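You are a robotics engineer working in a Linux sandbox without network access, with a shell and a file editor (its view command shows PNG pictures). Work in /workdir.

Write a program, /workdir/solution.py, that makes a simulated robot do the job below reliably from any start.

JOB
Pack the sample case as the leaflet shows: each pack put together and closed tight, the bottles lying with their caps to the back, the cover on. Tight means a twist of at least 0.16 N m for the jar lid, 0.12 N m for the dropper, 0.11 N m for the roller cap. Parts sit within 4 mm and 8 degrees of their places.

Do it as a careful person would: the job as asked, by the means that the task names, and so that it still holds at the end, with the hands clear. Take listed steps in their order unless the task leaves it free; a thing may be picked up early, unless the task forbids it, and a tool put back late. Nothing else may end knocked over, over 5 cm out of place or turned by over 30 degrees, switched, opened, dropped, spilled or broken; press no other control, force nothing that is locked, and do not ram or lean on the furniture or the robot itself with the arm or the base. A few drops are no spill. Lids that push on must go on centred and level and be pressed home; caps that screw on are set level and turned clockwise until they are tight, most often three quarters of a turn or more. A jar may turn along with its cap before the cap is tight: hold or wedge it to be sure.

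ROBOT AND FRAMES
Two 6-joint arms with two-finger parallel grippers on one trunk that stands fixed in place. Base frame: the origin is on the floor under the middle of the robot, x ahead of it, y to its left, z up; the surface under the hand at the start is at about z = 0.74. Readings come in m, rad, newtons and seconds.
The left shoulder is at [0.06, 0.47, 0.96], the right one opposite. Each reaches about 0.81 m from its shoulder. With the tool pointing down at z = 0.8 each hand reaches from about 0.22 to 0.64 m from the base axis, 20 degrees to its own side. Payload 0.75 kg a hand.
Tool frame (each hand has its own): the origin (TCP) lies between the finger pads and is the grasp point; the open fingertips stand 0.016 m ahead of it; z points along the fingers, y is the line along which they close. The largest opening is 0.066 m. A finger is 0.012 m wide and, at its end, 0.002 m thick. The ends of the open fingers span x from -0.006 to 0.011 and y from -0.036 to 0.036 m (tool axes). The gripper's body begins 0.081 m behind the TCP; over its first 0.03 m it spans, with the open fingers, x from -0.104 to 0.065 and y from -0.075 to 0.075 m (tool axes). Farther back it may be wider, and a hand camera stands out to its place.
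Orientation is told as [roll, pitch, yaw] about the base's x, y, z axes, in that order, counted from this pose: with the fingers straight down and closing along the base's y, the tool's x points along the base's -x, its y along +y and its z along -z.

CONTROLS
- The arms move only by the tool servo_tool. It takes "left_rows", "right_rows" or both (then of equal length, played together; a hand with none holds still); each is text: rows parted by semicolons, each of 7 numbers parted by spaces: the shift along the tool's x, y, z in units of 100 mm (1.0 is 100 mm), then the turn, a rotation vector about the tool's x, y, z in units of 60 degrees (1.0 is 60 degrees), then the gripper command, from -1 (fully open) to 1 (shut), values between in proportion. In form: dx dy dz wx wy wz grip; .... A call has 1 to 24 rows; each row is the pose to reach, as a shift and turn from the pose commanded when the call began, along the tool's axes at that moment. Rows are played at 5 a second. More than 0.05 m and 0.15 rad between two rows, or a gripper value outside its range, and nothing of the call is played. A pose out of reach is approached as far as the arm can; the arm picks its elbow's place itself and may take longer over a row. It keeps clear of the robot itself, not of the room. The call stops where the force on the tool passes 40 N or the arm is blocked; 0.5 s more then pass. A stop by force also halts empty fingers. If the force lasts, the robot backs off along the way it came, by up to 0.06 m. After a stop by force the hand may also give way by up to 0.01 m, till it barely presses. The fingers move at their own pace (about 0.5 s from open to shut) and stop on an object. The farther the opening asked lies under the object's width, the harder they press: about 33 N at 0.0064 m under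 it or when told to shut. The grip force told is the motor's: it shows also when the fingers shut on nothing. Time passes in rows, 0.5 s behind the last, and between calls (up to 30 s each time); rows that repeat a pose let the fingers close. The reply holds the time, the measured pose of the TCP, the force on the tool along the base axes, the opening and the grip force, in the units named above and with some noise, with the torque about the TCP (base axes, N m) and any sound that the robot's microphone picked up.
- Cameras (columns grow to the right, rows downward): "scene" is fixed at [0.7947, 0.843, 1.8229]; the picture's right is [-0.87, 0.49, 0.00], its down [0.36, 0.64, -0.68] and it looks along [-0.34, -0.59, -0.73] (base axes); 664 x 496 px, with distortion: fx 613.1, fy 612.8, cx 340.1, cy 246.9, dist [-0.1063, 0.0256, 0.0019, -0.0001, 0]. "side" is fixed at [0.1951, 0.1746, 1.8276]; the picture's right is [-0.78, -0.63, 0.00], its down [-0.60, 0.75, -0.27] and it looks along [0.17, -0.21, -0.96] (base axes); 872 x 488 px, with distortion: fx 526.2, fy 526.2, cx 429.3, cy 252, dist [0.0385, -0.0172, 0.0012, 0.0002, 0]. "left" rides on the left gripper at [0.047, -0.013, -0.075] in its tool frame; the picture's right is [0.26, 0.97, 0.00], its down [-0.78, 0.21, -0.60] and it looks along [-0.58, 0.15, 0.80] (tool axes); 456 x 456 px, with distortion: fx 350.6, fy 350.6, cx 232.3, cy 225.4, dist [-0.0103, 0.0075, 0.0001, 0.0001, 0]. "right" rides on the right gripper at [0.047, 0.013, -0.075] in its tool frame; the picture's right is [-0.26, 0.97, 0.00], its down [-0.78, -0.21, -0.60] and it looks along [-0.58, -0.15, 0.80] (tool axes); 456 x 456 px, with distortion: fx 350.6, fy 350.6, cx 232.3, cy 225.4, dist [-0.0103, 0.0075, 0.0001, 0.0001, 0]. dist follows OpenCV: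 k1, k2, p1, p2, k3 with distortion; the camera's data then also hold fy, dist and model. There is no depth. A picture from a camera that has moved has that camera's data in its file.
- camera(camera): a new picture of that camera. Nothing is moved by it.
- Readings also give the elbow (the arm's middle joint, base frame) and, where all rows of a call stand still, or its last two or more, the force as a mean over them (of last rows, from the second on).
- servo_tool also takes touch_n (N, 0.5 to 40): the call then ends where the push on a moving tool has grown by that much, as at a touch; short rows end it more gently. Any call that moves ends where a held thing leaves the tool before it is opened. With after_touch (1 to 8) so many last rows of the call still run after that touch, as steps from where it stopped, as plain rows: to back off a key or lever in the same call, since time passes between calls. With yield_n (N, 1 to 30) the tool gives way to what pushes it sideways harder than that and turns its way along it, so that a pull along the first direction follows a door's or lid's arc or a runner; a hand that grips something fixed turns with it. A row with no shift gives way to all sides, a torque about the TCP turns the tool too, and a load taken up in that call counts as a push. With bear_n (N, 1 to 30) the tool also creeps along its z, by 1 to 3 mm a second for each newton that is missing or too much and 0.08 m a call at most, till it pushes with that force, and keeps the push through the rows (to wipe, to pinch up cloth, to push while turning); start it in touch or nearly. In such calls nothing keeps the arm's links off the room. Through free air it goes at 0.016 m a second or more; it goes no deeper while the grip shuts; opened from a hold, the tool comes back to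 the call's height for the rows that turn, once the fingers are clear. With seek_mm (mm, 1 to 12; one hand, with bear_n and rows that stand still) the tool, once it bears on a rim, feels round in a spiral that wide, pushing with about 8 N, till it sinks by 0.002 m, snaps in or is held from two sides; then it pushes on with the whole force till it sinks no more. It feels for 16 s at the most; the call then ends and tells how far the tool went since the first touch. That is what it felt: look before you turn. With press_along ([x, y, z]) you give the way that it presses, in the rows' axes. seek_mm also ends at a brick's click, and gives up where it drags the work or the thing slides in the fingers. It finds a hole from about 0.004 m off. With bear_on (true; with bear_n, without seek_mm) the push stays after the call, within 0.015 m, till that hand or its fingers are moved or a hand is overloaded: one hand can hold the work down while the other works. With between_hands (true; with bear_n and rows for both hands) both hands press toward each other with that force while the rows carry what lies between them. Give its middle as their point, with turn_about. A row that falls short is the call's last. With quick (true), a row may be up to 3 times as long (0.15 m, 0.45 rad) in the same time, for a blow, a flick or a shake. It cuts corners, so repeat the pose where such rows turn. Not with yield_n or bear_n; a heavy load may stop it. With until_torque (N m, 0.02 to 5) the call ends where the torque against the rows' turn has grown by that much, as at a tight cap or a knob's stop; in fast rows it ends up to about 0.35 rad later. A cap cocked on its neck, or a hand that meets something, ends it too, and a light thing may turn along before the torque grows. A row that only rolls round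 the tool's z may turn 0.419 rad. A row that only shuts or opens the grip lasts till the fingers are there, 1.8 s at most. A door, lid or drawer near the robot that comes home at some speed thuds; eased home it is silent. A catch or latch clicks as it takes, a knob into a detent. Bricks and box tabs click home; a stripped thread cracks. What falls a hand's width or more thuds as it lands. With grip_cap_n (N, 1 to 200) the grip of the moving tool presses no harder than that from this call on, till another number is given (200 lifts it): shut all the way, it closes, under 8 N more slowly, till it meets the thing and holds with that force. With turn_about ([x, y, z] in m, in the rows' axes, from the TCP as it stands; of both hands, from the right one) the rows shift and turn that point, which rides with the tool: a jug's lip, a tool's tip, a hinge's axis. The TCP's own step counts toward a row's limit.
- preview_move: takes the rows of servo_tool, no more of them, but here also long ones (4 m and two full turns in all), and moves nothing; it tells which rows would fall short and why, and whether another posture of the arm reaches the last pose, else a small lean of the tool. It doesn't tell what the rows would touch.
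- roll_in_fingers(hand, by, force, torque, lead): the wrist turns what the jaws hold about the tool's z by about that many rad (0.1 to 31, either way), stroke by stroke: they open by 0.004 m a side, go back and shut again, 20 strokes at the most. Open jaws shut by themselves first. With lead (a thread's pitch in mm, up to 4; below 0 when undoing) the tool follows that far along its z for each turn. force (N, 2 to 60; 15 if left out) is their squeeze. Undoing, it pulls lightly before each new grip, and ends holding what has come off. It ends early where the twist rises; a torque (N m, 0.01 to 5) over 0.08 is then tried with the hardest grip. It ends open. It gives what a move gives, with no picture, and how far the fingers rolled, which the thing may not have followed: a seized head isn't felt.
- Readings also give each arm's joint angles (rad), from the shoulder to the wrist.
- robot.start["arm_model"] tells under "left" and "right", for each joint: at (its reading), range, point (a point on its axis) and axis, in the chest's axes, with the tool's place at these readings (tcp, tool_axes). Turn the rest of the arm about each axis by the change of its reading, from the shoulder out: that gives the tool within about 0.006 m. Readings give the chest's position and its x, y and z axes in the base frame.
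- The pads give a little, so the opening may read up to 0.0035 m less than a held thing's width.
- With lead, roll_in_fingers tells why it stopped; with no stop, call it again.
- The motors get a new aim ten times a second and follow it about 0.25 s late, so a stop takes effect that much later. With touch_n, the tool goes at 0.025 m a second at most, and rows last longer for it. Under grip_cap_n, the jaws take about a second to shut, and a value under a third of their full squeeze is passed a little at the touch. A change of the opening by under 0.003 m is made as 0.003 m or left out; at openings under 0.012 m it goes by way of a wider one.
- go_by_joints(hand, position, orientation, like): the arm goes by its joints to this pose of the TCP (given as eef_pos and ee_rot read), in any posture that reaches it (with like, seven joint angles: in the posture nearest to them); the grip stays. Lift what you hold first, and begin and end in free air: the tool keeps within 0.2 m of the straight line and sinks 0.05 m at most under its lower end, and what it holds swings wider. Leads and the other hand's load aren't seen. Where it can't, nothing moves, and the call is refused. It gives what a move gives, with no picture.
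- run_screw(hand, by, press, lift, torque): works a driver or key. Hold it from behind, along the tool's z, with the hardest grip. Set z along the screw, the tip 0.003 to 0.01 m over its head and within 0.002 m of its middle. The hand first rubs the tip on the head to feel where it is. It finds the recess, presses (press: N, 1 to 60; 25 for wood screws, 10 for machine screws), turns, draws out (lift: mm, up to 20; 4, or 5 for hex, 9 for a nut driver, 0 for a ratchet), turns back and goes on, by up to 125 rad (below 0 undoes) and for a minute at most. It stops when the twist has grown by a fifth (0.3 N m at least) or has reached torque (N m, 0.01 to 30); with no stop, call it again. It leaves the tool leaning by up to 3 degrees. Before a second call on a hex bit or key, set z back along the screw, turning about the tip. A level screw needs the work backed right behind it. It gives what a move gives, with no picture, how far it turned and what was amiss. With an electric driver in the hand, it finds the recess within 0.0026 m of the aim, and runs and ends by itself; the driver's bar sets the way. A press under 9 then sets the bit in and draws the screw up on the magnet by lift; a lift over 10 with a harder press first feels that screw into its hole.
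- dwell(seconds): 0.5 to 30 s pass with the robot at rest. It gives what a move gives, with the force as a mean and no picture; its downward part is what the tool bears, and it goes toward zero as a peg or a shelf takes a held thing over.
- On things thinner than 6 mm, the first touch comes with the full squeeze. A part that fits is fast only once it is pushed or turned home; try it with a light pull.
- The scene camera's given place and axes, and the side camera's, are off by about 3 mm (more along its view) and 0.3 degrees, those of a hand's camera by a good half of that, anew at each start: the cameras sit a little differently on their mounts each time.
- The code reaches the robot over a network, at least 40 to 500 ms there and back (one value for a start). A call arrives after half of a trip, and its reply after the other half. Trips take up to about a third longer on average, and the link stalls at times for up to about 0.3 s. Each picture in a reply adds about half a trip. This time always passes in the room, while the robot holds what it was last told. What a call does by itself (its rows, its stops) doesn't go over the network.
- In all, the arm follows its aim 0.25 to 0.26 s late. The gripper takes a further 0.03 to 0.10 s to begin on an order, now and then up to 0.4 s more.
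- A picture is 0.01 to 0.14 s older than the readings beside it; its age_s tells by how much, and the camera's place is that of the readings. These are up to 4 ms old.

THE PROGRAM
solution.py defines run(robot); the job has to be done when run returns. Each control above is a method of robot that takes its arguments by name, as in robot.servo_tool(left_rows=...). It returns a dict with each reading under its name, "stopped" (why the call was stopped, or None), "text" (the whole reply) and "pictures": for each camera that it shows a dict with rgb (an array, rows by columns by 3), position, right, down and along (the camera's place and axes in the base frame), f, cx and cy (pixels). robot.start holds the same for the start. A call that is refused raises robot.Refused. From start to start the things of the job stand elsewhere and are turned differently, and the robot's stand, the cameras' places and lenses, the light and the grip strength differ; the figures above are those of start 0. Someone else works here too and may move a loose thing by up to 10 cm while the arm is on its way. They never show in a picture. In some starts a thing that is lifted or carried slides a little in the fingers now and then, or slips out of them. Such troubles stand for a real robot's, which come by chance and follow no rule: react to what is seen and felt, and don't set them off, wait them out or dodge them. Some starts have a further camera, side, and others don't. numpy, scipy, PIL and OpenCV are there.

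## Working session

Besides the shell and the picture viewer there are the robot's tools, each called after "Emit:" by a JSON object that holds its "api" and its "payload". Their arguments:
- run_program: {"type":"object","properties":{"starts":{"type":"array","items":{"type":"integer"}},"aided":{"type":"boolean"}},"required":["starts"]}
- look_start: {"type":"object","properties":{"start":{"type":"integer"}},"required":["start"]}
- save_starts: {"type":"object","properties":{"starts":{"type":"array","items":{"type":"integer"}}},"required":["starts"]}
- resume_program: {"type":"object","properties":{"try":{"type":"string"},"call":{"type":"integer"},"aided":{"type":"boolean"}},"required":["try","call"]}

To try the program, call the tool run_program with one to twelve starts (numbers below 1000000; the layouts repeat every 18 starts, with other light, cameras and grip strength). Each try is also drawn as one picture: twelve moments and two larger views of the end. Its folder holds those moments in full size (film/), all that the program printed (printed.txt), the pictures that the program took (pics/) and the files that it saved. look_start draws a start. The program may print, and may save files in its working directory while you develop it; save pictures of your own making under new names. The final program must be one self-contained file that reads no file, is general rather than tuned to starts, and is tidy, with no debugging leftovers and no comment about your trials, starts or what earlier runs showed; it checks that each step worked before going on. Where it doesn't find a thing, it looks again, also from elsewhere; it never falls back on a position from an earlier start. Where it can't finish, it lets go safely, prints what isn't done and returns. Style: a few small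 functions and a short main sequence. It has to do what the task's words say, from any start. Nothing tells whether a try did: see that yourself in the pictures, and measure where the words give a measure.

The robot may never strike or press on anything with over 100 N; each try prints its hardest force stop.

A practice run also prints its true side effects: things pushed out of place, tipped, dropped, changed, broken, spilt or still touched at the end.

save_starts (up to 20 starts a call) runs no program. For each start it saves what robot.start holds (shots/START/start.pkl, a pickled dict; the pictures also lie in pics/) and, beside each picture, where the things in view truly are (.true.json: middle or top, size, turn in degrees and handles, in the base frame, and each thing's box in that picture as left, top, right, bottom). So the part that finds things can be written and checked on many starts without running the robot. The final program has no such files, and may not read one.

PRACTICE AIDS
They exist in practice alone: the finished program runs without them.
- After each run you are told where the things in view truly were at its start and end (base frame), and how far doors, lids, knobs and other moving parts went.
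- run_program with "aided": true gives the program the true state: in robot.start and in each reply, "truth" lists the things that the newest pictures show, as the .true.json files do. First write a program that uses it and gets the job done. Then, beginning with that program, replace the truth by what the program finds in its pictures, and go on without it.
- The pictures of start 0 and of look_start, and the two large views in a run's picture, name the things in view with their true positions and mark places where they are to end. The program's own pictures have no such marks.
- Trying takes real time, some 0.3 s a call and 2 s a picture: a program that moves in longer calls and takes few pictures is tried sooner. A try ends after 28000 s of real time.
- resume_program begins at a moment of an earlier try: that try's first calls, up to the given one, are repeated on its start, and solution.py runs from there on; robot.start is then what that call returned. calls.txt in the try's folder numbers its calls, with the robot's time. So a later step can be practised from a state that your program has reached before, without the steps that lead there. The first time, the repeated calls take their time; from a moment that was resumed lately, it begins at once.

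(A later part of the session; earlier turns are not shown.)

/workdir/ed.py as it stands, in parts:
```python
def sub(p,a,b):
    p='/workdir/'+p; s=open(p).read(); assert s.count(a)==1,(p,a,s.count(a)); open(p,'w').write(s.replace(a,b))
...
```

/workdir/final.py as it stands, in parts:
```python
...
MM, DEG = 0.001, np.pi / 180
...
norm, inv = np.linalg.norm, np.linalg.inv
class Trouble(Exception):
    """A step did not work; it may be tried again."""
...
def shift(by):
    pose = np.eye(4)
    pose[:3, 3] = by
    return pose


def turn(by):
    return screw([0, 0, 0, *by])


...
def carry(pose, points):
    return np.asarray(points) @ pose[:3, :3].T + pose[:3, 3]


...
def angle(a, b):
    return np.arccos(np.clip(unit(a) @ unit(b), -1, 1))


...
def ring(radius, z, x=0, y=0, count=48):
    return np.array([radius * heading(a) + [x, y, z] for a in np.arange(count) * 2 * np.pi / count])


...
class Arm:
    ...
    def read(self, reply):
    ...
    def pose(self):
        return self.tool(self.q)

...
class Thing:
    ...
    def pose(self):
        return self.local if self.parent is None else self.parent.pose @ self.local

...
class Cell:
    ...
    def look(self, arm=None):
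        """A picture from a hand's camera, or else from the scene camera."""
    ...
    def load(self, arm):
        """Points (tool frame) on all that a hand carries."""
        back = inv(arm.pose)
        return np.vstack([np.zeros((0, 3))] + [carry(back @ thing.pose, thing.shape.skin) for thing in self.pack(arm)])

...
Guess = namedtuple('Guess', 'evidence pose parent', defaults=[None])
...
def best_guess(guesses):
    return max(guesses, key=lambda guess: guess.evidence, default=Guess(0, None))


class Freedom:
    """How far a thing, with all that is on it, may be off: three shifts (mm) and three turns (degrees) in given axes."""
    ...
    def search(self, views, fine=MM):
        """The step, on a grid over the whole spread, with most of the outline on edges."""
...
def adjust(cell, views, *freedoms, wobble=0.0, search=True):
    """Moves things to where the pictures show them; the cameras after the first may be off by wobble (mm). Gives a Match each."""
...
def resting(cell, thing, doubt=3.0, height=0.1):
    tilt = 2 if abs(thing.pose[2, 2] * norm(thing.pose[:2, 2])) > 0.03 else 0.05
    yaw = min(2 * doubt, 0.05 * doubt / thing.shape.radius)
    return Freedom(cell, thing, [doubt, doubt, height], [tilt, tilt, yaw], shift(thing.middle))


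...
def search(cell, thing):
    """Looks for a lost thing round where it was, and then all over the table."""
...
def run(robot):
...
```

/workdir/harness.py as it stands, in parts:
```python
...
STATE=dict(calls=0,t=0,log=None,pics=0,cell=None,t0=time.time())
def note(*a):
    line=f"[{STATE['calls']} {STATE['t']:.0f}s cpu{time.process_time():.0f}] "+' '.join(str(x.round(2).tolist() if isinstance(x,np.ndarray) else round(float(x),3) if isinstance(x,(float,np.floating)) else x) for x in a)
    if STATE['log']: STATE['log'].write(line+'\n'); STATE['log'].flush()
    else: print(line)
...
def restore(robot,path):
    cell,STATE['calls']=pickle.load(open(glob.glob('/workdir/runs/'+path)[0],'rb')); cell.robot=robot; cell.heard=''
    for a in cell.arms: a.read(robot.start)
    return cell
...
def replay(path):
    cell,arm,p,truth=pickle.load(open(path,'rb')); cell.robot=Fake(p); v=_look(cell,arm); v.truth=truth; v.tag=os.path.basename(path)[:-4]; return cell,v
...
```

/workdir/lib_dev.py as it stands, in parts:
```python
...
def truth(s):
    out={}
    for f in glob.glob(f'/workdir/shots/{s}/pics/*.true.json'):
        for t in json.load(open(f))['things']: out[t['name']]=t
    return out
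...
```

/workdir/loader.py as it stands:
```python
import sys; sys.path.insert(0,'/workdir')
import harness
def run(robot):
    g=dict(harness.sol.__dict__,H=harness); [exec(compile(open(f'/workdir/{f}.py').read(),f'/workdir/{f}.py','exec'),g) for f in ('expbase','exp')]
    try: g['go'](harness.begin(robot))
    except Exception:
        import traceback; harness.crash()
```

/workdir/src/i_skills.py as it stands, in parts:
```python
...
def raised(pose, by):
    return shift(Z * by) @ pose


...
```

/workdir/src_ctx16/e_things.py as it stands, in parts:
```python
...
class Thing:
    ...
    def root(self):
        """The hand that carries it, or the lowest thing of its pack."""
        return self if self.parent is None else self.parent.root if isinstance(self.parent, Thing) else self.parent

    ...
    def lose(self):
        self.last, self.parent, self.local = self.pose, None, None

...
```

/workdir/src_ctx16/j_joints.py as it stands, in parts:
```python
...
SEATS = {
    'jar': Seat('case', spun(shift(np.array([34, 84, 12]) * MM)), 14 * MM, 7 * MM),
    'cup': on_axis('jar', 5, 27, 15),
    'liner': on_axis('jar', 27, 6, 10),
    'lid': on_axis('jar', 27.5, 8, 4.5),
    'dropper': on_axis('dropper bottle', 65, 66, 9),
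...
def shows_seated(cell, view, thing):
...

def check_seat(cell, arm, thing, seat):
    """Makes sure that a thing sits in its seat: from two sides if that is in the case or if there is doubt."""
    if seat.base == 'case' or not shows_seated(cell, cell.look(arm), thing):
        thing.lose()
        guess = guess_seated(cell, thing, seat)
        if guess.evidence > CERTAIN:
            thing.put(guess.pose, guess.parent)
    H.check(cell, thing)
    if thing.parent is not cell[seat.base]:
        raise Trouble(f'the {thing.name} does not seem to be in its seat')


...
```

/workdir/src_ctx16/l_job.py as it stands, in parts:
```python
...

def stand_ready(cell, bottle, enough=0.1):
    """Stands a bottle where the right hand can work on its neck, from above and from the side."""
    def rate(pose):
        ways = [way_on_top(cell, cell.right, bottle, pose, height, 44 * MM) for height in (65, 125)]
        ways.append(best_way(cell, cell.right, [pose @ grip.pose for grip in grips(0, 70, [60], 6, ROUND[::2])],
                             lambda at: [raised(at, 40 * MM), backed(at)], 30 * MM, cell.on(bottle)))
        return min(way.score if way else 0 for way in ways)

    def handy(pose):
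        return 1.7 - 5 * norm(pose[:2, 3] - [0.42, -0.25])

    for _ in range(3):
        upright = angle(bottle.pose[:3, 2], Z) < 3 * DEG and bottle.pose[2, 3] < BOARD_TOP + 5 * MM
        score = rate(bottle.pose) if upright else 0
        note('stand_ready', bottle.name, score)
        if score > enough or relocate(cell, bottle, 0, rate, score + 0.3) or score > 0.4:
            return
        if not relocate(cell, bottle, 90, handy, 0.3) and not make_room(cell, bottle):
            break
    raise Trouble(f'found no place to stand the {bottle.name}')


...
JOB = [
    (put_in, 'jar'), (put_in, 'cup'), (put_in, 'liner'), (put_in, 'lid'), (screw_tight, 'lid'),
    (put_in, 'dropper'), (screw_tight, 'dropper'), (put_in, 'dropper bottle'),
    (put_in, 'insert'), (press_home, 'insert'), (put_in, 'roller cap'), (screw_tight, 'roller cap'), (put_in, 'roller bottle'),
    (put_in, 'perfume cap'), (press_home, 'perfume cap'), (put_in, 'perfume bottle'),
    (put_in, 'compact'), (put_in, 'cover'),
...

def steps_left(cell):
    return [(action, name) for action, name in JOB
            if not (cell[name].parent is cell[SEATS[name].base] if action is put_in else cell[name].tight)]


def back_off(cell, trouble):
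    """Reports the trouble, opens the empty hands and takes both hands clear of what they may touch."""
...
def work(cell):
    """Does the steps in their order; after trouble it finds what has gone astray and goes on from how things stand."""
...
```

```bash
cd /workdir; sed -n 1,200p harness.py | cut -c1-220 | head -110; sed -n 1,60p src/e_things.py | grep -n "insert\|roller" 
```

```text
"""dev: loads the sources into one namespace, logs, checkpoints"""
import os
os.environ.setdefault('OPENBLAS_NUM_THREADS','1')
import sys,glob,pickle,time,types,traceback,json
import numpy as np,cv2
cv2.setNumThreads(1)
np.set_printoptions(suppress=True,linewidth=250)
sol=types.ModuleType('sol'); sys.modules['sol']=sol
STATE=dict(calls=0,t=0,log=None,pics=0,cell=None,t0=time.time())
def note(*a):
    line=f"[{STATE['calls']} {STATE['t']:.0f}s cpu{time.process_time():.0f}] "+' '.join(str(x.round(2).tolist() if isinstance(x,np.ndarray) else round(float(x),3) if isinstance(x,(float,np.floating)) else x) for x in a)
    if STATE['log']: STATE['log'].write(line+'\n'); STATE['log'].flush()
    else: print(line)
sol.note=note; sol.H=sys.modules[__name__]
for f in sorted(glob.glob('/workdir/src/*.py')): exec(compile(open(f).read(),f,'exec'),sol.__dict__)
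NAMES={'cream jar':'jar','inner cup':'cup','jar liner':'liner','jar lid':'lid','powder compact':'compact','case cover':'cover','roller insert':'insert','kitting board':'board','sample case':'case','dropper hanger':'hange
class Spy:
    def __init__(s,robot): s.robot=robot; s.start=robot.start; s.Refused=robot.Refused; s.truth={}; s.take(robot.start); s.last=robot.start; s.picture=None
    def take(s,r):
        for t in r.get('truth',[]) or []:
            n=NAMES.get(t['name'],t['name']); old=s.truth.get(n)
            if 'pictures' in r and r['pictures'] or not old: s.truth[n]=dict(t,call=STATE['calls'])
    def __getattr__(s,name):
        def f(**kw):
            STATE['calls']+=1
            try: r=getattr(s.robot,name)(**kw)
            except s.Refused as e:
                STATE['calls']-=1; note('  REFUSED',name,str(e),{k:np.round(v,3).tolist() if isinstance(v,list) else v[:60] if isinstance(v,str) else v for k,v in kw.items()},[(s.last[h+'_joint angles'],s.last[h+'_eef_po
            s.take(r); STATE['t']=r.get('time_s',STATE['t'])
            if 'time_s' in r:
                s.last=r
                extra=[l for l in r['text'].split('\n') if not l.startswith(('left_','right_','time_s','chest','truth','hardest press','stops so far','hardest force','head pan')) and 'joints allow' not in l]
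                if extra: note('  said',name,extra,[r[h+'_joint angles'] for h in('left','right')] if r.get('stopped') else '')
            else: s.picture=r['pictures'][kw['camera']]; STATE['pics']+=1
            return r
        return f
def begin(robot):
    STATE['log']=open('log.txt','w'); return Spy(robot)
def save(cell,tag):
    robot=cell.robot
    if not isinstance(robot,Spy): return
    cell.robot=None
    pickle.dump((cell,STATE['calls']),open(f"cp_{STATE['calls']:04d}_{tag}.pkl",'wb')); cell.robot=robot; note('==',tag)
def restore(robot,path):
    cell,STATE['calls']=pickle.load(open(glob.glob('/workdir/runs/'+path)[0],'rb')); cell.robot=robot; cell.heard=''
    for a in cell.arms: a.read(robot.start)
    return cell
def check(cell,*things):
    robot=cell.robot
    if not isinstance(robot,Spy) or not robot.truth: return
    out=[]
    for th in things:
        t=robot.truth.get(th.name)
        if t and th.known:
            d=(th.middle-t['centre'])*1000; tilt=sol.angle(th.pose[:3,2],sol.Z)/sol.DEG
            out.append(f"{th.name} d={d.round(1).tolist()} tilt {tilt:.0f}/{t['tilt']:.0f}"+(f" yaw {np.degrees(np.arctan2(*th.pose[1::-1,2])):.0f}/{t['yaw']:.0f}" if tilt>10 else '')+('' if t['call']>=STATE['calls']-8 e
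    note('    true?',*out)
def true_pose(t,name):
    s=sol; h=t['size'][2]
    if name=='board': return s.shift([*t['centre'][:2],0.75])
    if name in('case','hanger'): return s.shift([*t['centre'][:2],0.75])
    T=s.shift(t['centre'])@s.turn(s.Z*t['yaw']*s.DEG)@s.turn(s.Y*t['tilt']*s.DEG)@s.shift([0,0,-h/2])
    return T@s.shift([0,0,0.052]) if name=='dropper' else T

import copyreg
def _shape(key): return SH[key]
SH=dict(sol.SHAPES,LEAFLET=sol.TABLE,TABLE=sol.TABLE,UNKNOWN=sol.UNKNOWN,STAND=sol.STAND); KEY={id(v):k for k,v in SH.items()}
copyreg.pickle(sol.Shape,lambda s:(_shape,(KEY[id(s)],)) if id(s) in KEY else (object.__new__,(sol.Shape,),s.__dict__))
copyreg.pickle(sol.View,lambda v:(type(None),()))
_look=sol.Cell.look
def look(cell,arm=None):
    v=_look(cell,arm); robot=cell.robot
    if isinstance(robot,Spy):
        os.makedirs('looks',exist_ok=True); cell.robot=None; v.tag=f"{STATE['calls']:04d}"
        pickle.dump((cell,arm,robot.picture,robot.truth),open(f"looks/{v.tag}.pkl",'wb')); cell.robot=robot
    return v
sol.Cell.look=look
class Fake:
    Refused=KeyError
    def __init__(s,p): s.p=p
    def dwell(s,**k): return {}
    def camera(s,camera): return {'pictures':{camera:s.p}}
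def replay(path):
    cell,arm,p,truth=pickle.load(open(path,'rb')); cell.robot=Fake(p); v=_look(cell,arm); v.truth=truth; v.tag=os.path.basename(path)[:-4]; return cell,v
def overlay(cell,v,things,k=2,half=None,at=None):
    from devvis import draw
    cell.furnish(v); p=v.project(sol.carry(things[0].seen(v),things[0].shape.middle) if at is None else at)
    return draw(sol.__dict__,v,[(t.shape,t.seen(v),[t]) for t in things],k,None if half is None else (*p,half))
def show(cell,v,things,tag,k=2,half=110):
    cv2.imwrite(f"s_{STATE['calls']:04d}_{tag}.jpg",overlay(cell,v,things,k,half)[...,::-1])

def crash():
    t,e,tb=sys.exc_info(); note('CRASH',t.__name__,e,'|',' < '.join(f'{f.name}:{f.lineno}' for f in traceback.extract_tb(tb)[::-1]))
28:    'roller bottle': Shape(lathe((8.8, 0), (9.9, 1.2), (9.9, 50.3), (8.2, 52)), lathe((7.4, 52), (7.4, 63))),
29:    'insert': Shape(lathe((5.2, 0), (5.4, 8)), lathe((7.5, 8), (7.5, 16)), lathe(*dome(4.5, 20)), step=1),
30:    'roller cap': Shape(lathe((10, 0), (10, 26.4)), marks=[ring(8.3, 0)]),
```

```bash
cd /workdir; f=runs/058_start215/log.txt; grep -n "put_in_insert\|press_home_insert\|put_in_roller_cap\|TROUBLE" $f | cut -c1-150; a=$(grep -n "put_in_insert" $f | head -1 | cut -d: -f1); sed -n "$a,+75p" $f | grep -v "adjust" | cut -c1-210 | head -50
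```

```text
936:[798 1739s cpu243] == put_in_insert
986:[945 1968s cpu248] == press_home_insert
1004:[971 2008s cpu248] TROUBLE the insert did not snap in
1006:[979 2022s cpu248] TROUBLE the roller bottle is not where it was
1085:[1036 2121s cpu258] == put_in_insert
1107:[1076 2199s cpu261] TROUBLE found no way to set the insert down
1108:[1079 2204s cpu261] == put_in_insert
1135:[1138 2308s cpu265] == press_home_insert
1142:[1154 2339s cpu265] == put_in_roller_cap
[798 1739s cpu243] == put_in_insert
[813 1777s cpu245] stand_ready roller bottle 1.73
[813 1777s cpu245] relocate insert 1.623 [0.55, -0.3, 0.76]
[813 1777s cpu245] grasp insert right 1.573 [0.66, 0.47, 0.2, -0.01, 0.89, 1.78]
[817 1788s cpu246]     true? insert d=[-8.5, 9.0, 0.7] tilt 90/90 yaw -65/116
[821 1794s cpu246]   closed on insert 13.9 [0.97, -0.77, -0.1]
[824 1797s cpu246]   held insert [4.07, 4.11, 3.78] 0.529 [-0.1, -0.3, 0.3, 0.1, 2.2, -0.3]
[829 1806s cpu246]   held insert [4.19, 4.04, 3.74] 0.528 [-0.6, -0.3, -0.5, 0.2, -0.1, -0.3]
[834 1813s cpu246]     lowered [0.1, -0.9] [-0.86, -0.76, -1.83] tips 1.403 over 1.834
[837 1817s cpu246] grasp insert right 1.744 [0.08, 0.64, 0.02, 0.67, 0.85, -1.68]
[842 1829s cpu246]     true? insert d=[-10.9, 7.7, -0.5] tilt 90/90 yaw -107/163
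[846 1835s cpu246]   closed on insert 13.9 [-1.54, -0.2, -0.65]
[849 1838s cpu246]   held insert [2.74, 2.69, 2.96] 0.476 [-1.2, 0.2, 2.1, -0.1, -4.4, 0.1]
[854 1851s cpu247]   held insert [0.83, 3.16, 3.01] 0.461 [2.6, -0.7, -2.8, 0.8, 6.2, 0.3]
[858 1856s cpu247]   held insert [4.15, 4.09, 3.94] 0.555 [0.5, -0.2, -1.4, 0.3, 0.3, 0.2]
[858 1856s cpu247]     true? insert d=[-9.9, 5.5, 2.1] tilt 0/1 roller bottle d=[-9.9, 6.8, 0.9] tilt 0/0
[861 1860s cpu247]     lowered [0.8, -2.1, -5.8] [-3.21, -2.25, -5.84] tips 37.23 over 9.505
[866 1866s cpu247]     lowered [0.1, -2.2, -5.8] [-1.6, 0.14, -5.76] tips 37.869 over 9.425
[871 1873s cpu247]     lowered [-1.4, 0.8, -1.7] [-1.07, -1.53, -5.29] tips 33.595 over 5.288
[875 1878s cpu247]     lowered [0.9, -0.7, -3.3] [-1.73, -1.53, -5.18] tips 33.312 over 5.182
[882 1887s cpu247]     lowered [-0.1, -0.2, -3.0] [-4.31, -0.54, -5.78] tips 33.697 over 5.777
[887 1894s cpu247]     lowered [-0.3, -0.4, -2.4] [-3.07, 0.35, -5.2] tips 33.571 over 5.203
[892 1900s cpu247]     lowered [1.6, -0.4, -2.5] [-3.25, -0.39, -5.19] tips 33.854 over 5.192
[899 1909s cpu247]     lowered [0.5, -2.1, -2.6] [-1.52, -1.57, -5.16] tips 32.995 over 5.161
[904 1915s cpu247]     lowered [-1.2, -0.6, -3.0] [-2.39, 0.21, -5.76] tips 34.329 over 5.757
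[908 1920s cpu247]     lowered [-0.8, -3.9, -6.5] [-1.23, -1.4, -6.54] tips 37.655 over 9.458
[911 1925s cpu247]     lowered [-1.3, -2.2, -5.6] [-3.88, -0.41, -5.56] tips 37.054 over 9.23
[916 1931s cpu247]     lowered [-0.9, -2.1, -5.7] [-3.49, 0.25, -5.72] tips 37.333 over 9.389
[923 1940s cpu247]     lowered [-0.3, 1.0, -1.7] [-3.43, -1.35, -5.58] tips 33.475 over 5.576
[928 1946s cpu247]     lowered [-0.1, -0.5, -2.7] [-2.63, -0.66, -5.33] tips 33.834 over 5.328
[932 1952s cpu247]     lowered [1.0, -0.8, -2.7] [-3.93, -0.81, -5.84] tips 33.612 over 5.844
[936 1957s cpu247]     lowered [-0.4, -3.6, -6.4] [-1.8, -1.42, -6.4] tips 37.668 over 9.351
[940 1962s cpu247]     lowered [0.9, -0.6, -2.1] [-2.3, -0.11, -5.52] tips 33.544 over 5.518
[945 1968s cpu248]     own colour insert 96 96
[945 1968s cpu248]     true? insert d=[-7.3, 6.8, -2.7] tilt 0/21
[945 1968s cpu248] == press_home_insert
[945 1968s cpu248] stand_ready roller bottle 1.721
[955 1986s cpu248]     lowered [-0.3, -1.1] [0.62, 0.62, -0.88] tips 68.989 over 0.877
[956 1987s cpu248]     press 4 [-3.5, -1.1, 2.0] [-3.7, -3.52, 79.68] 
[957 1988s cpu248]     press 7 [-4.7, -2.2, 2.5] [-5.14, -4.14, 73.78] 
[958 1990s cpu248]     press 10 [-9.4, -3.0, 1.7] [-7.37, -4.86, 68.15] 
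[959 1991s cpu248]     press 13 [3.1, 1.0, 2.5] [-7.96, -5.05, 66.38] 
[960 1992s cpu248]     press 16 [-3.3, -0.3, 2.0] [-9.3, -5.57, 62.35] 
[961 1994s cpu248]     press 19 [1.0, 0.5, 2.7] [-10.34, -6.17, 58.98] 
[962 1995s cpu248]     press 22 [-0.3, 1.2, 3.3] [-13.51, -7.09, 53.61] 
[963 1996s cpu248]     press 25 [-11.0, -3.4, 2.1] [-15.65, -7.71, 47.52] 
[964 1998s cpu248]     press 28 [1.7, 0.4, 2.9] [-15.97, -8.15, 45.24] 
[965 1999s cpu248]     press 31 [-10.8, -3.0, 2.0] [-18.04, -9.16, 39.57] 
[966 2000s cpu248]     press 34 [-0.2, 0.0, 3.6] [-18.63, -9.27, 37.56] 
[967 2002s cpu248]     press 37 [-12.3, -4.7, 5.8] [-18.81, -9.51, 37.15] 
```

```bash
cd /workdir; cat > tcrook.py <<'EOF'
"""dev: post-release looks at the insert, with the true tilt"""
import re,glob,pickle
rows=[]
for f in sorted(glob.glob('runs/0[456]*/log.txt')):
    if int(f[5:8])<50: continue
    L=open(f).read().splitlines(); step=None; low=[]
    for i,l in enumerate(L):
        if ' == ' in l:
            new=l.split(' == ')[1]
            if new=='press_home_insert' and step=='put_in_insert' and low:
                j=low[-1]; call=int(L[j][1:].split()[0]); over=float(L[j].split('over')[1])
                after=[x for x in L[i+1:i+40]]; k=next((n for n,x in enumerate(after) if ' == ' in x),40); after=after[:k]
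                t=[x for x in L[j:i] if 'true? insert' in x]
                tilt=re.search(r'tilt \d+/(\d+)',t[-1]).group(1) if t else '?'
                sec=[x.split('seated?')[1] for x in L[j:i] if 'seated?' in x]
                rows.append((f.split('/')[1],call,int(l[1:].split()[0]),over,len(low),tilt,sec,[x.split('TROUBLE')[1] for x in after if 'TROUBLE' in x]))
            step=new; low=[]
        if 'lowered' in l and 'over' in l: low.append(i)
pickle.dump(rows,open('crook.pkl','wb'))
print(len(rows))
for r in rows:
    if r[7] or r[6] or r[5]=='?' or int(r[5])>7 or r[3]>4: print(r)
import collections; print(sorted(collections.Counter(r[5] for r in rows).items()))
EOF
python3 tcrook.py | cut -c1-200
```

```text
68
('051_start31', 850, 855, 4.858, 3, '0', [], [])
('051_start32', 858, 863, 4.653, 1, '0', [], [])
('055_start131', 1021, 1026, 4.109, 1, '180', [], [' the insert did not snap in'])
('055_start133', 891, 896, 4.1, 2, '0', [], [])
('055_start135', 712, 717, 4.322, 1, '0', [], [])
('055_start137', 756, 761, 4.312, 1, '0', [], [])
('055_start139', 826, 1235, 2.527, 1, '17', [' insert 2.618', ' insert 1.436', ' insert 0.935', ' insert 3.052'], [])
('055_start141', 1308, 1313, 4.344, 2, '0', [], [])
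('056_start202', 833, 838, 4.629, 4, '0', [], [])
('056_start203', 855, 860, 5.764, 12, '0', [], [])
('056_start207', 794, 799, 4.858, 7, '0', [], [])
('058_start212', 1094, 1099, 4.446, 4, '0', [], [])
('058_start215', 940, 945, 5.518, 18, '21', [], [' the insert did not snap in', ' the roller bottle is not where it was'])
('058_start215', 1133, 1138, 6.418, 4, '0', [], [])
('058_start217', 788, 793, 5.173, 3, '0', [], [])
('058_start218', 886, 891, 5.227, 12, '0', [], [])
('058_start220', 892, 897, 5.298, 20, '0', [], [])
('059_start223', 878, 883, 4.758, 10, '0', [], [])
('059_start224', 794, 799, 4.712, 5, '0', [], [])
('059_start225', 1096, 1101, 4.628, 6, '0', [], [])
('059_start226', 842, 847, 5.053, 5, '0', [], [])
('059_start233', 864, 869, 4.127, 3, '0', [], [])
('060_start250', 838, 845, 4.45, 5, '0', [], [])
('060_start251', 889, 896, 6.103, 10, '0', [], [])
('060_start254', 819, 826, 5.301, 5, '0', [], [])
('060_start256', 876, 883, 5.245, 6, '0', [], [])
('060_start258', 801, 808, 5.575, 5, '0', [], [])
('060_start259', 836, 843, 5.223, 5, '0', [], [])
('060_start260', 795, 802, 4.563, 5, '0', [], [])
('061_start261', 752, 759, 4.689, 6, '0', [], [])
('061_start266', 783, 790, 4.141, 1, '0', [], [])
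[('0', 65), ('17', 1), ('180', 1), ('21', 1)]
```

```bash
cd /workdir; cat > tcrook2.py <<'EOF'
import harness as H,pickle,glob,sys,numpy as np
from sol import *
H.STATE['quiet']=1
rows=pickle.load(open('crook.pkl','rb'))
def lean(cell,view,thing):
    local,tries=thing.local,[]
    adjust(cell,[view],resting(cell,thing.root,4))
    mouth=thing.parent.pose@shift(Z*63*MM)
    for way in [0*X,*ring(18*DEG,0,count=8)]:
        thing.local=shift(Z*(63+1.5*bool(way.any()))*MM)@turn(way)@shift(-Z*63*MM)@local
        match,=adjust(cell,[view],Freedom(cell,thing,[.7,.7,1.5],[3,3,.3],mouth),search=False)
        tries.append((match.evidence,angle(thing.pose[:3,2],Z)/DEG,match.share))
    thing.local=local
    return tries
for r in rows[int(sys.argv[1])::2]:
    fs=[f for f in sorted(glob.glob(f'runs/{r[0]}/looks/*.pkl')) if r[1]<int(f[-8:-4])<=r[1]+8]
    for f in fs:
        try: cell,v=H.replay(f)
        except Exception as e: print(r[0],'ERR',str(e)[:50]); break
        th=cell['insert']
        if th.parent is cell['roller bottle']:
            t=lean(cell,v,th); b=max(t[1:])
            print(r[0],f[-8:-4],'true',r[5],'up %.2f %.0f %.2f'%t[0],'| best %.2f %.0f %.2f'%b,'  <<<' if b[1]>9 and b[0]>t[0][0] else ''); break
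EOF
(python3 tcrook2.py 0 > m0.txt 2>&1 & python3 tcrook2.py 1 > m1.txt 2>&1; wait); cat m0.txt m1.txt | sort | cut -c1-100 | awk '{print}' | head -80
```

```text
051_start30 0808 true 0 up 5.20 2 0.69 | best 2.93 17 0.43 
051_start31 0855 true 0 up 5.61 2 0.71 | best 2.93 15 0.43 
051_start32 0863 true 0 up 6.43 1 0.81 | best 2.75 16 0.42 
051_start33 0784 true 0 up 5.40 2 0.71 | best 2.71 17 0.42 
051_start34 0853 true 0 up 5.17 2 0.68 | best 2.72 18 0.42 
051_start35 0942 true 0 up 5.36 1 0.69 | best 2.62 16 0.41 
055_start127 0806 true 0 up 5.47 2 0.73 | best 2.79 16 0.42 
055_start129 0826 true 0 up 4.85 2 0.64 | best 2.64 15 0.41 
055_start131 1026 true 180 up 4.06 0 0.68 | best 2.79 16 0.43 
055_start132 0867 true 0 up 5.39 1 0.69 | best 2.73 16 0.41 
055_start133 0896 true 0 up 5.69 2 0.73 | best 2.09 16 0.33 
055_start135 0717 true 0 up 5.00 1 0.66 | best 2.95 17 0.45 
055_start136 0933 true 0 up 5.18 1 0.68 | best 2.56 17 0.41 
055_start137 0761 true 0 up 4.78 1 0.64 | best 2.99 17 0.46 
055_start138 1039 true 0 up 5.33 2 0.72 | best 2.84 16 0.42 
055_start139 0831 true 17 up 1.16 2 0.23 | best 3.10 18 0.47   <<<
055_start141 1313 true 0 up 5.36 2 0.71 | best 2.82 17 0.43 
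056_start201 0776 true 0 up 6.18 1 0.77 | best 3.06 17 0.44 
056_start202 0838 true 0 up 6.14 1 0.79 | best 3.01 16 0.45 
056_start203 0860 true 0 up 5.79 1 0.75 | best 3.03 17 0.46 
056_start204 0805 true 0 up 6.08 1 0.77 | best 2.42 17 0.37 
056_start205 0886 true 0 up 6.07 1 0.81 | best 2.92 17 0.46 
056_start206 0965 true 0 up 5.08 2 0.69 | best 2.83 15 0.44 
056_start207 0799 true 0 up 4.11 1 0.57 | best 2.40 17 0.38 
056_start208 0838 true 0 up 5.48 2 0.70 | best 2.94 18 0.44 
056_start209 0749 true 0 up 5.00 1 0.66 | best 2.96 17 0.44 
056_start210 0901 true 0 up 6.05 1 0.78 | best 2.94 16 0.43 
058_start211 0811 true 0 up 4.84 2 0.63 | best 2.83 18 0.43 
058_start212 1099 true 0 up 5.35 2 0.71 | best 3.09 18 0.46 
058_start213 0863 true 0 up 5.55 2 0.74 | best 2.77 17 0.42 
058_start214 0758 true 0 up 4.94 2 0.65 | best 2.92 17 0.43 
058_start215 0945 true 21 up 0.73 2 0.18 | best 4.73 20 0.64   <<<
058_start215 1138 true 0 up 5.19 2 0.68 | best 2.89 16 0.45 
058_start216 0830 true 0 up 4.99 2 0.66 | best 2.01 15 0.33 
058_start217 0793 true 0 up 5.46 2 0.74 | best 2.76 17 0.41 
058_start218 0891 true 0 up 5.03 2 0.67 | best 2.80 17 0.42 
058_start219 1059 true 0 up 5.75 2 0.74 | best 2.60 16 0.40 
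058_start220 0897 true 0 up 6.00 2 0.77 | best 2.57 16 0.40 
058_start221 0843 true 0 up 6.21 1 0.78 | best 2.80 17 0.43 
059_start223 0883 true 0 up 6.25 1 0.81 | best 2.82 17 0.44 
059_start224 0799 true 0 up 5.34 1 0.69 | best 2.88 17 0.43 
059_start225 1101 true 0 up 4.20 1 0.58 | best 2.68 15 0.41 
059_start226 0847 true 0 up 4.96 1 0.67 | best 2.45 16 0.39 
059_start230 0772 true 0 up 6.27 1 0.81 | best 2.97 16 0.45 
059_start231 0814 true 0 up 5.95 2 0.79 | best 3.27 17 0.47 
059_start233 0869 true 0 up 5.36 1 0.70 | best 2.66 17 0.41 
059_start236 0806 true 0 up 3.94 3 0.54 | best 2.40 17 0.37 
059_start237 0787 true 0 up 5.22 2 0.70 | best 2.57 16 0.40 
060_start250 0845 true 0 up 4.81 2 0.65 | best 2.64 18 0.40 
060_start251 0896 true 0 up 5.60 1 0.74 | best 2.84 17 0.43 
060_start252 0813 true 0 up 5.00 2 0.68 | best 2.46 15 0.37 
060_start253 0797 true 0 up 5.49 1 0.73 | best 2.38 17 0.36 
060_start254 0826 true 0 up 5.22 2 0.71 | best 2.57 16 0.39 
060_start255 0756 true 0 up 5.59 2 0.73 | best 2.70 16 0.40 
060_start256 0883 true 0 up 5.70 1 0.75 | best 2.95 17 0.44 
060_start258 0808 true 0 up 6.15 1 0.79 | best 2.53 15 0.38 
060_start259 0843 true 0 up 5.90 2 0.76 | best 2.53 16 0.39 
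060_start260 0802 true 0 up 5.15 1 0.70 | best 2.90 17 0.43 
061_start257 0878 true 0 up 5.86 2 0.75 | best 2.39 16 0.37 
061_start261 0759 true 0 up 4.45 1 0.64 | best 2.51 16 0.40 
061_start262 1013 true 0 up 5.11 2 0.67 | best 3.10 17 0.46 
061_start263 0793 true 0 up 4.92 1 0.66 | best 2.93 17 0.45 
061_start264 0932 true 0 up 5.42 2 0.71 | best 2.34 16 0.37 
061_start265 0809 true 0 up 4.75 2 0.65 | best 3.11 18 0.46 
061_start266 0790 true 0 up 5.96 1 0.78 | best 2.66 16 0.43 
061_start267 0783 true 0 up 5.89 2 0.77 | best 2.78 17 0.43 
061_start268 0753 true 0 up 5.24 2 0.70 | best 2.53 18 0.39 
061_start269 0867 true 0 up 5.32 2 0.71 | best 3.00 17 0.43 
```

```bash
cd /workdir; sed -n '/^class Thing/,$p' src/e_things.py; cat expbase.py | head -30; cat exp_cap.py | head; python3 - <<'EOF'
from ed import sub, cut
p='src/j_joints.py'
sub(p,'''def check_seat(cell, arm, thing, seat):
    """Makes sure that a thing sits in its seat: from two sides if that is in the case or if there is doubt."""
    if seat.base == 'case' or not shows_seated(cell, cell.look(arm), thing):
        thing.lose()
''','''def measure_lean(cell, view, insert):
    """Finds out whether the insert stands straight in the bottle's mouth or leans in it."""
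    adjust(cell, [view], resting(cell, insert.root, 4))
    straight, mouth, tries = insert.local, shift(Z * 63 * MM), []
    for lean in [0 * X, *ring(18 * DEG, 0, count=8)]:
        insert.local = raised(mouth, 1.5 * MM * lean.any()) @ turn(lean) @ inv(mouth) @ straight
        match, = adjust(cell, [view], Freedom(cell, insert, [0.7, 0.7, 1.5], [3, 3, 0.3], insert.root.pose @ mouth), search=False)
        tries.append(Guess(match.evidence, insert.local))
    best = best_guess(tries)
    insert.local = best.pose if best.evidence > max(2.7, tries[0].evidence + 0.5) else straight


def is_crooked(thing):
    return thing.name == 'insert' and thing.local[2, 2] < np.cos(9 * DEG)


def check_seat(cell, arm, thing, seat):
    """Makes sure that a thing sits in its seat: from two sides if that is in the case or if there is doubt."""
    view = seat.base != 'case' and cell.look(arm)
    if thing.name == 'insert':
        measure_lean(cell, view, thing)
    if is_crooked(thing):
        raise Trouble(f'the {thing.name} sits crooked')
    if not (view and shows_seated(cell, view, thing)):
        thing.lose()
''')
p='src/l_job.py'
sub(p,'''def stand_ready(cell, bottle, enough=0.1):
    """Stands a bottle where the right hand can work on its neck, from above and from the side."""
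''','''def margin(board, thing, pose):
    """How far inside the board's edges a thing at this pose is."""
    return (board.shape.corners.max(0) - abs(carry(inv(board.pose) @ pose, thing.shape.corners)))[:, :2].min()


def stand_ready(cell, bottle, enough=0.1):
    """Stands a bottle away from the edges, where the right hand can work on its neck from above and from the side."""
''')
sub(p,'''        return min(way.score if way else 0 for way in ways)
''','''        return min(max(0.45, 0.6 + margin(cell['board'], bottle, pose) / (30 * MM)), *(way.score if way else 0 for way in ways))
''')
sub(p,'''def steps_left(cell):
    return [(action, name) for action, name in JOB
            if not (cell[name].parent is cell[SEATS[name].base] if action is put_in else cell[name].tight)]
''','''def is_done(cell, action, thing):
    return thing.parent is cell[SEATS[thing.name].base] and not is_crooked(thing) if action is put_in else thing.tight


def steps_left(cell):
    return [(action, name) for action, name in JOB if not is_done(cell, action, cell[name])]
''')
EOF
python3 build.py; grep -n "^class View" -A3 src/c_vision.py; grep -n "margin" src/*.py | cut -c1-120
```

```text
class Thing:
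    """Something with a shape and a pose, which is given in the frame of its parent: a hand, a thing or the room."""

    def __init__(self, name, shape):
        self.name, self.shape = name, shape
        self.parent, self.local, self.last = None, None, None
        self.tight = False

    @property
    def known(self):
        return self.local is not None and (not isinstance(self.parent, Thing) or self.parent.known)

    @property
    def pose(self):
        return self.local if self.parent is None else self.parent.pose @ self.local

    @property
    def root(self):
        """The hand that carries it, or the lowest thing of its pack."""
        return self if self.parent is None else self.parent.root if isinstance(self.parent, Thing) else self.parent

    @property
    def base(self):
        """The lowest thing of its pack, case and hanger left out."""
        return self.parent if isinstance(self.parent, Thing) and self.parent.name not in ('case', 'hanger') else self

    def distance(self, points):
        return self.shape.distance(carry(inv(self.pose), points))

    def put(self, pose, parent=None):
        self.parent, self.local = parent, pose if parent is None else inv(parent.pose) @ pose

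    def lose(self):
        self.last, self.parent, self.local = self.pose, None, None

    def seen(self, view):
        """Its pose in the camera's frame when the picture was taken."""
        moved = view.hands[self.root][0] @ inv(self.root.pose) if self.root in view.hands else np.eye(4)
        return inv(view.pose) @ moved @ self.pose

    @property
    def middle(self):
        return carry(self.pose, self.shape.middle)

    def bears(self, other):
        return other is self or isinstance(other.parent, Thing) and self.bears(other.parent)
_init=Cell.__init__
def _new(s,robot): _init(s,robot); H.STATE['cell']=s
Cell.__init__=_new
def resume(robot,path):
    cell=H.restore(robot,path); H.STATE['cell']=cell
    try: work(cell)
    except Trouble as t: note('GAVE UP',t); empty_hands(cell)
    for a in cell.arms: cell.park(a)
    note('END left:',[(a.__name__,n) for a,n in steps_left(cell)])
def truth(robot,*names):
    robot.camera(camera='scene')
    for n in names:
        t=robot.truth[n]; note('  TRUE',n,(np.array(t['centre'])*1000).round(),t['yaw'],t['tilt'],'' if t['call']==H.STATE['calls'] else 'OLD')
def snap(robot,cam,tag):
    cv2.imwrite(f's_{tag}.jpg',(255*(robot.camera(camera=cam)['pictures'][cam]['rgb'][...,::-1]/255)**.75).astype(np.uint8))
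def go(robot):
    cell=H.restore(robot,'018_start9/cp_over.pkl'); a=cell.right
    ins,cap,bot=cell['insert'],cell['roller cap'],cell['roller bottle']
    T=tool_for(ins,bot.pose@shift(Z*.058))
    a.move(raised(T,.011)); a.settle(); a.move(raised(T,.008),.03)
    note('left over',lower(a,T)*1000); let_go(a,ins,bot); truth(robot,'insert','roller bottle')
    top=bot.pose@shift(Z*.074)
    way=best_way(cell,a,[top@g.pose for g in grips(10,0,(0,),0)],lambda p:[raised(p)],.01,but=[bot,ins])
    a.grip=.0105; cell.travel(a,way.start); a.move(raised(way.pose,.012)); a.settle(); v=cell.look(a); P=bot.pose; adjust(cell,[v],resting(cell,bot,1)); H.show(cell,v,[bot,ins],'top')
    T=bot.pose@inv(P)@way.pose; a.move(raised(T,.008)); a.settle(); note('left over',lower(a,raised(T,-.002))*1000); snap(robot,'right','on')
used once: ['__getitem__']
2396 lines; over 130: 0 longest 130
13:class View:
14-    """An undistorted picture with its edges, and the pose that its camera was said to have."""
15-
16-    def __init__(self, picture):
src/a_geom.py:138:    def hides(self, points, eye, margin):
src/a_geom.py:139:        """Which points cannot be seen from eye, with the shape grown by margin."""
src/a_geom.py:142:            start = points @ planes[:, :3].T + planes[:, 3] - margin
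src/b_kin.py:34:def is_sound(q, margin):
src/b_kin.py:37:    return (q > LOWEST + margin).all() and (q < HIGHEST - margin).all() and outreach > 0.09 + margin / 4
src/c_vision.py:57:        for owner, shape, pose, margin in self.blockers if len(points) else ():
src/c_vision.py:63:                hidden[near] |= shape.hides(carry(back, points[near]), back[:3, 3], margin + extra)
src/d_arm.py:55:    def posture(self, pose, margin=0.06):
src/d_arm.py:57:        return q - self.errors[:6] if q is not None and is_sound(q - self.errors[:6], margin) else None
src/f_cell.py:75:            tool, margin = (inv(hand.mount), 0.7 * MM) if hand is view.arm else (inv(view.pose) @ pose,
src/f_cell.py:76:            view.blockers += [((hand, k), shape, tool @ at, margin) for k, (shape, at) in enumerate(han
src/f_cell.py:77:            view.blockers += [] if hand is view.arm else [(hand, PALM, tool, margin)]
src/f_cell.py:122:    def travel(self, arm, goal, margin=20 * MM, alone=True):
src/f_cell.py:134:                needed = min(margin, *(room - 2 * MM + 0.15 * norm(at - end) for end, room in ends))
src/l_job.py:12:def margin(board, thing, pose):
src/l_job.py:23:        return min(max(0.45, 0.6 + margin(cell['board'], bottle, pose) / (30 * MM)), *(way.score if way 
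```

```bash
cd /workdir; python3 - <<'EOF'
from ed import sub
p='src/l_job.py'
sub(p,'def margin(board, thing, pose):','def inset(board, thing, pose):')
sub(p,"0.6 + margin(cell['board']","0.6 + inset(cell['board']")
EOF
python3 build.py; cat > exp.py <<'EOF'
def go(robot):
    cell=H.restore(robot,'058_start215/cp_0945_press_home_insert.pkl'); H.STATE['cell']=cell
    del JOB[10:]
    try: check_seat(cell,cell.right,cell['insert'],SEATS['insert'])
    except Trouble as t: back_off(cell,t)
    work(cell); truth(robot,'insert','roller bottle'); note('END')
EOF
cp loader.py solution.py; sed -n 943,947p runs/058_start215/calls.txt; (timeout 500 python3 dry.py 13 4 > dry_a.txt 2>&1 & timeout 500 python3 dry.py 1 15 > dry_b.txt 2>&1; wait); cut -c1-400 dry_a.txt dry_b.txt
```

```text
used once: ['__getitem__']
2396 lines; over 130: 0 longest 130
943 1967.1 s servo_tool
944 1968.5 s dwell
945 1969.0 s camera
946 1971.2 s servo_tool
947 1976.1 s servo_tool
13 0 OK calls 548 cpu 34 reloc ['dropper bottle 1.622', 'perfume bottle 0.3 None', 'perfume bottle 1.546'] low [] meet 5 []
4 0 OK calls 641 cpu 29 reloc ['dropper bottle 1.461', 'insert 1.8', 'roller cap 1.835', 'perfume bottle 1.949', 'perfume bottle 0.3 None', 'perfume bottle 1.54', 'compact 1.662'] low [] meet 5 []
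1 0 OK calls 605 cpu 32 reloc ['dropper bottle 1.626', 'insert 1.245', 'perfume bottle 0.671', 'perfume bottle 0.3 None', 'perfume bottle 1.653'] low ['perfume bottle right 0.621'] meet 5 []
15 0 OK calls 564 cpu 32 reloc ['perfume bottle 1.966', 'perfume bottle 0.3 None', 'perfume bottle 1.539'] low [] meet 5 []
```

Emit:
{"api": "resume_program", "payload": {"try": "058_start215", "call": 945, "aided": true}}

```text
start 215: the program ran to its end; ended at 2091 s after 69 calls; force stops 0; side effects: none; picture: runs/063_start215/film.png
truly, at the start (base frame, m): cream jar middle [0.383, 0.446, 0.766], turned 160.0 degrees; inner cup middle [0.424, 0.318, 0.764], turned -45.0 degrees; jar liner middle [0.417, -0.068, 0.754], turned -4.0 degrees; dropper bottle middle [0.4, -0.002, 0.788], turned -38.0 degrees; roller bottle middle [0.597, -0.282, 0.781], turned -104.0 degrees; perfume bottle middle [0.432, -0.265, 0.791], turned 100.0 degrees; powder compact middle [0.404, 0.066, 0.759], turned -16.0 degrees; case cover middle [0.557, 0.31, 0.787], turned -90.0 degrees; jar lid middle [0.37, 0.182, 0.758], turned 126.0 degrees; dropper middle [0.587, -0.18, 0.809], turned -90.0 degrees; roller insert middle [0.397, -0.209, 0.757], turned 116.0 degrees; roller cap middle [0.516, -0.207, 0.76], turned -39.0 degrees; perfume cap middle [0.36, -0.074, 0.763], turned -52.0 degrees; kitting board middle [0.502, 0.02, 0.745], turned -90.0 degrees; sample case middle [0.547, 0.02, 0.763], turned -90.0 degrees; dropper hanger middle [0.587, -0.18, 0.782], turned -90.0 degrees
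truly, at the end (base frame, m): cream jar middle [0.577, 0.105, 0.778], turned -6.0 degrees; inner cup middle [0.578, 0.105, 0.781], turned -68.0 degrees; jar liner middle [0.578, 0.105, 0.793], turned -169.0 degrees; dropper bottle middle [0.529, 0.039, 0.779], turned 91.0 degrees; roller bottle middle [0.596, -0.282, 0.781], turned -114.0 degrees; perfume bottle middle [0.432, -0.265, 0.791], turned 100.0 degrees; powder compact middle [0.404, 0.066, 0.759], turned -16.0 degrees; case cover middle [0.557, 0.31, 0.787], turned -90.0 degrees; jar lid middle [0.577, 0.105, 0.793], turned -2.0 degrees; dropper middle [0.549, 0.039, 0.779], turned -89.0 degrees; roller insert middle [0.596, -0.282, 0.815], turned -26.0 degrees; roller cap middle [0.516, -0.207, 0.76], turned -39.0 degrees; perfume cap middle [0.36, -0.074, 0.763], turned -52.0 degrees; dropper hanger middle [0.587, -0.18, 0.782], turned -90.0 degrees; sample case middle [0.545, 0.02, 0.763], turned -89.0 degrees; kitting board middle [0.502, 0.02, 0.745], turned -90.0 degrees
Setback: the insert sits crooked.
```

```bash
cd /workdir; grep -v adjust runs/063_start215/log.txt | cut -c1-180 | head -50
```

```text
[947 1971s cpu3] TROUBLE the insert sits crooked
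[951 1977s cpu3] == put_in_insert
[962 1998s cpu4] stand_ready roller bottle 1.721
[962 1998s cpu4] grasp insert right 1.906 [0.47, 0.5, 0.02, -0.46, 0.66, -1.86]
[967 2012s cpu4]     true? roller bottle d=[-10.2, 4.5, 0.8] tilt 0/0
[971 2019s cpu4]   closed on insert 14.1 [-2.07, 0.11, -0.59]
[974 2022s cpu4]   held insert [2.61, 3.06, 3.0] 0.509 [1.2, -0.2, -1.0, 0.5, 4.1, 0.1]
[978 2036s cpu4]   held insert [3.96, 3.89, 3.67] 0.589 [-0.2, -0.3, 0.4, 0.5, 0.2, 0.1]
[984 2043s cpu5]   held insert [4.11, 4.05, 2.77] 0.454 [0.0, -0.4, 0.1, 0.5, 0.1, 0.1]
[984 2043s cpu5]     true? insert d=[-10.4, 4.4, -0.1] tilt 1/8 roller bottle d=[-10.2, 5.2, 0.8] tilt 0/0
[990 2051s cpu5]     lowered [-1.5, -1.5, -1.2, -0.3, -0.4] [1.01, -0.41, -1.48] tips 64.799 over 1.479
[997 2060s cpu5]     own colour insert 96 96
[997 2060s cpu5]     true? insert d=[-10.1, 5.4, 0.3] tilt 0/0
[997 2060s cpu5] == press_home_insert
[997 2060s cpu5] stand_ready roller bottle 1.758
[1008 2084s cpu5]     lowered [0.9, -1.2] [-1.0, -0.62, -4.72] tips 72.885 over 4.722
[1009 2085s cpu5]     press 4 [-13.2, -4.8, 8.9] [-0.98, 1.52, 88.58] 
[1010 2086s cpu5]     press 7 [-0.1, -0.4, 12.7] [-0.86, 1.62, 88.41] 
[1011 2088s cpu5]   said servo_tool ['heard: snap'] 
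[1011 2088s cpu5]     press 10 [-11.5, -4.0, 14.9] [-1.53, 1.27, 87.53] heard: snap
[1014 2090s cpu5]   TRUE insert [596.0, -282.0, 815.0] -26.0 0 
[1014 2090s cpu5]   TRUE roller bottle [596.0, -282.0, 781.0] -114.0 0 
[1014 2090s cpu5] END
```

```bash
cd /workdir; cat > exp.py <<'EOF'
def go(robot):
    run(robot); note('END left:',[(a.__name__,n) for a,n in steps_left(H.STATE['cell'])])
EOF
python3 build.py; cp final.py solution.py; cp final.py final_064.py; python3 -m pyflakes solution.py 2>&1 | head
```

```text
used once: ['__getitem__']
2396 lines; over 130: 0 longest 130
python3.13: No module named pyflakes
```

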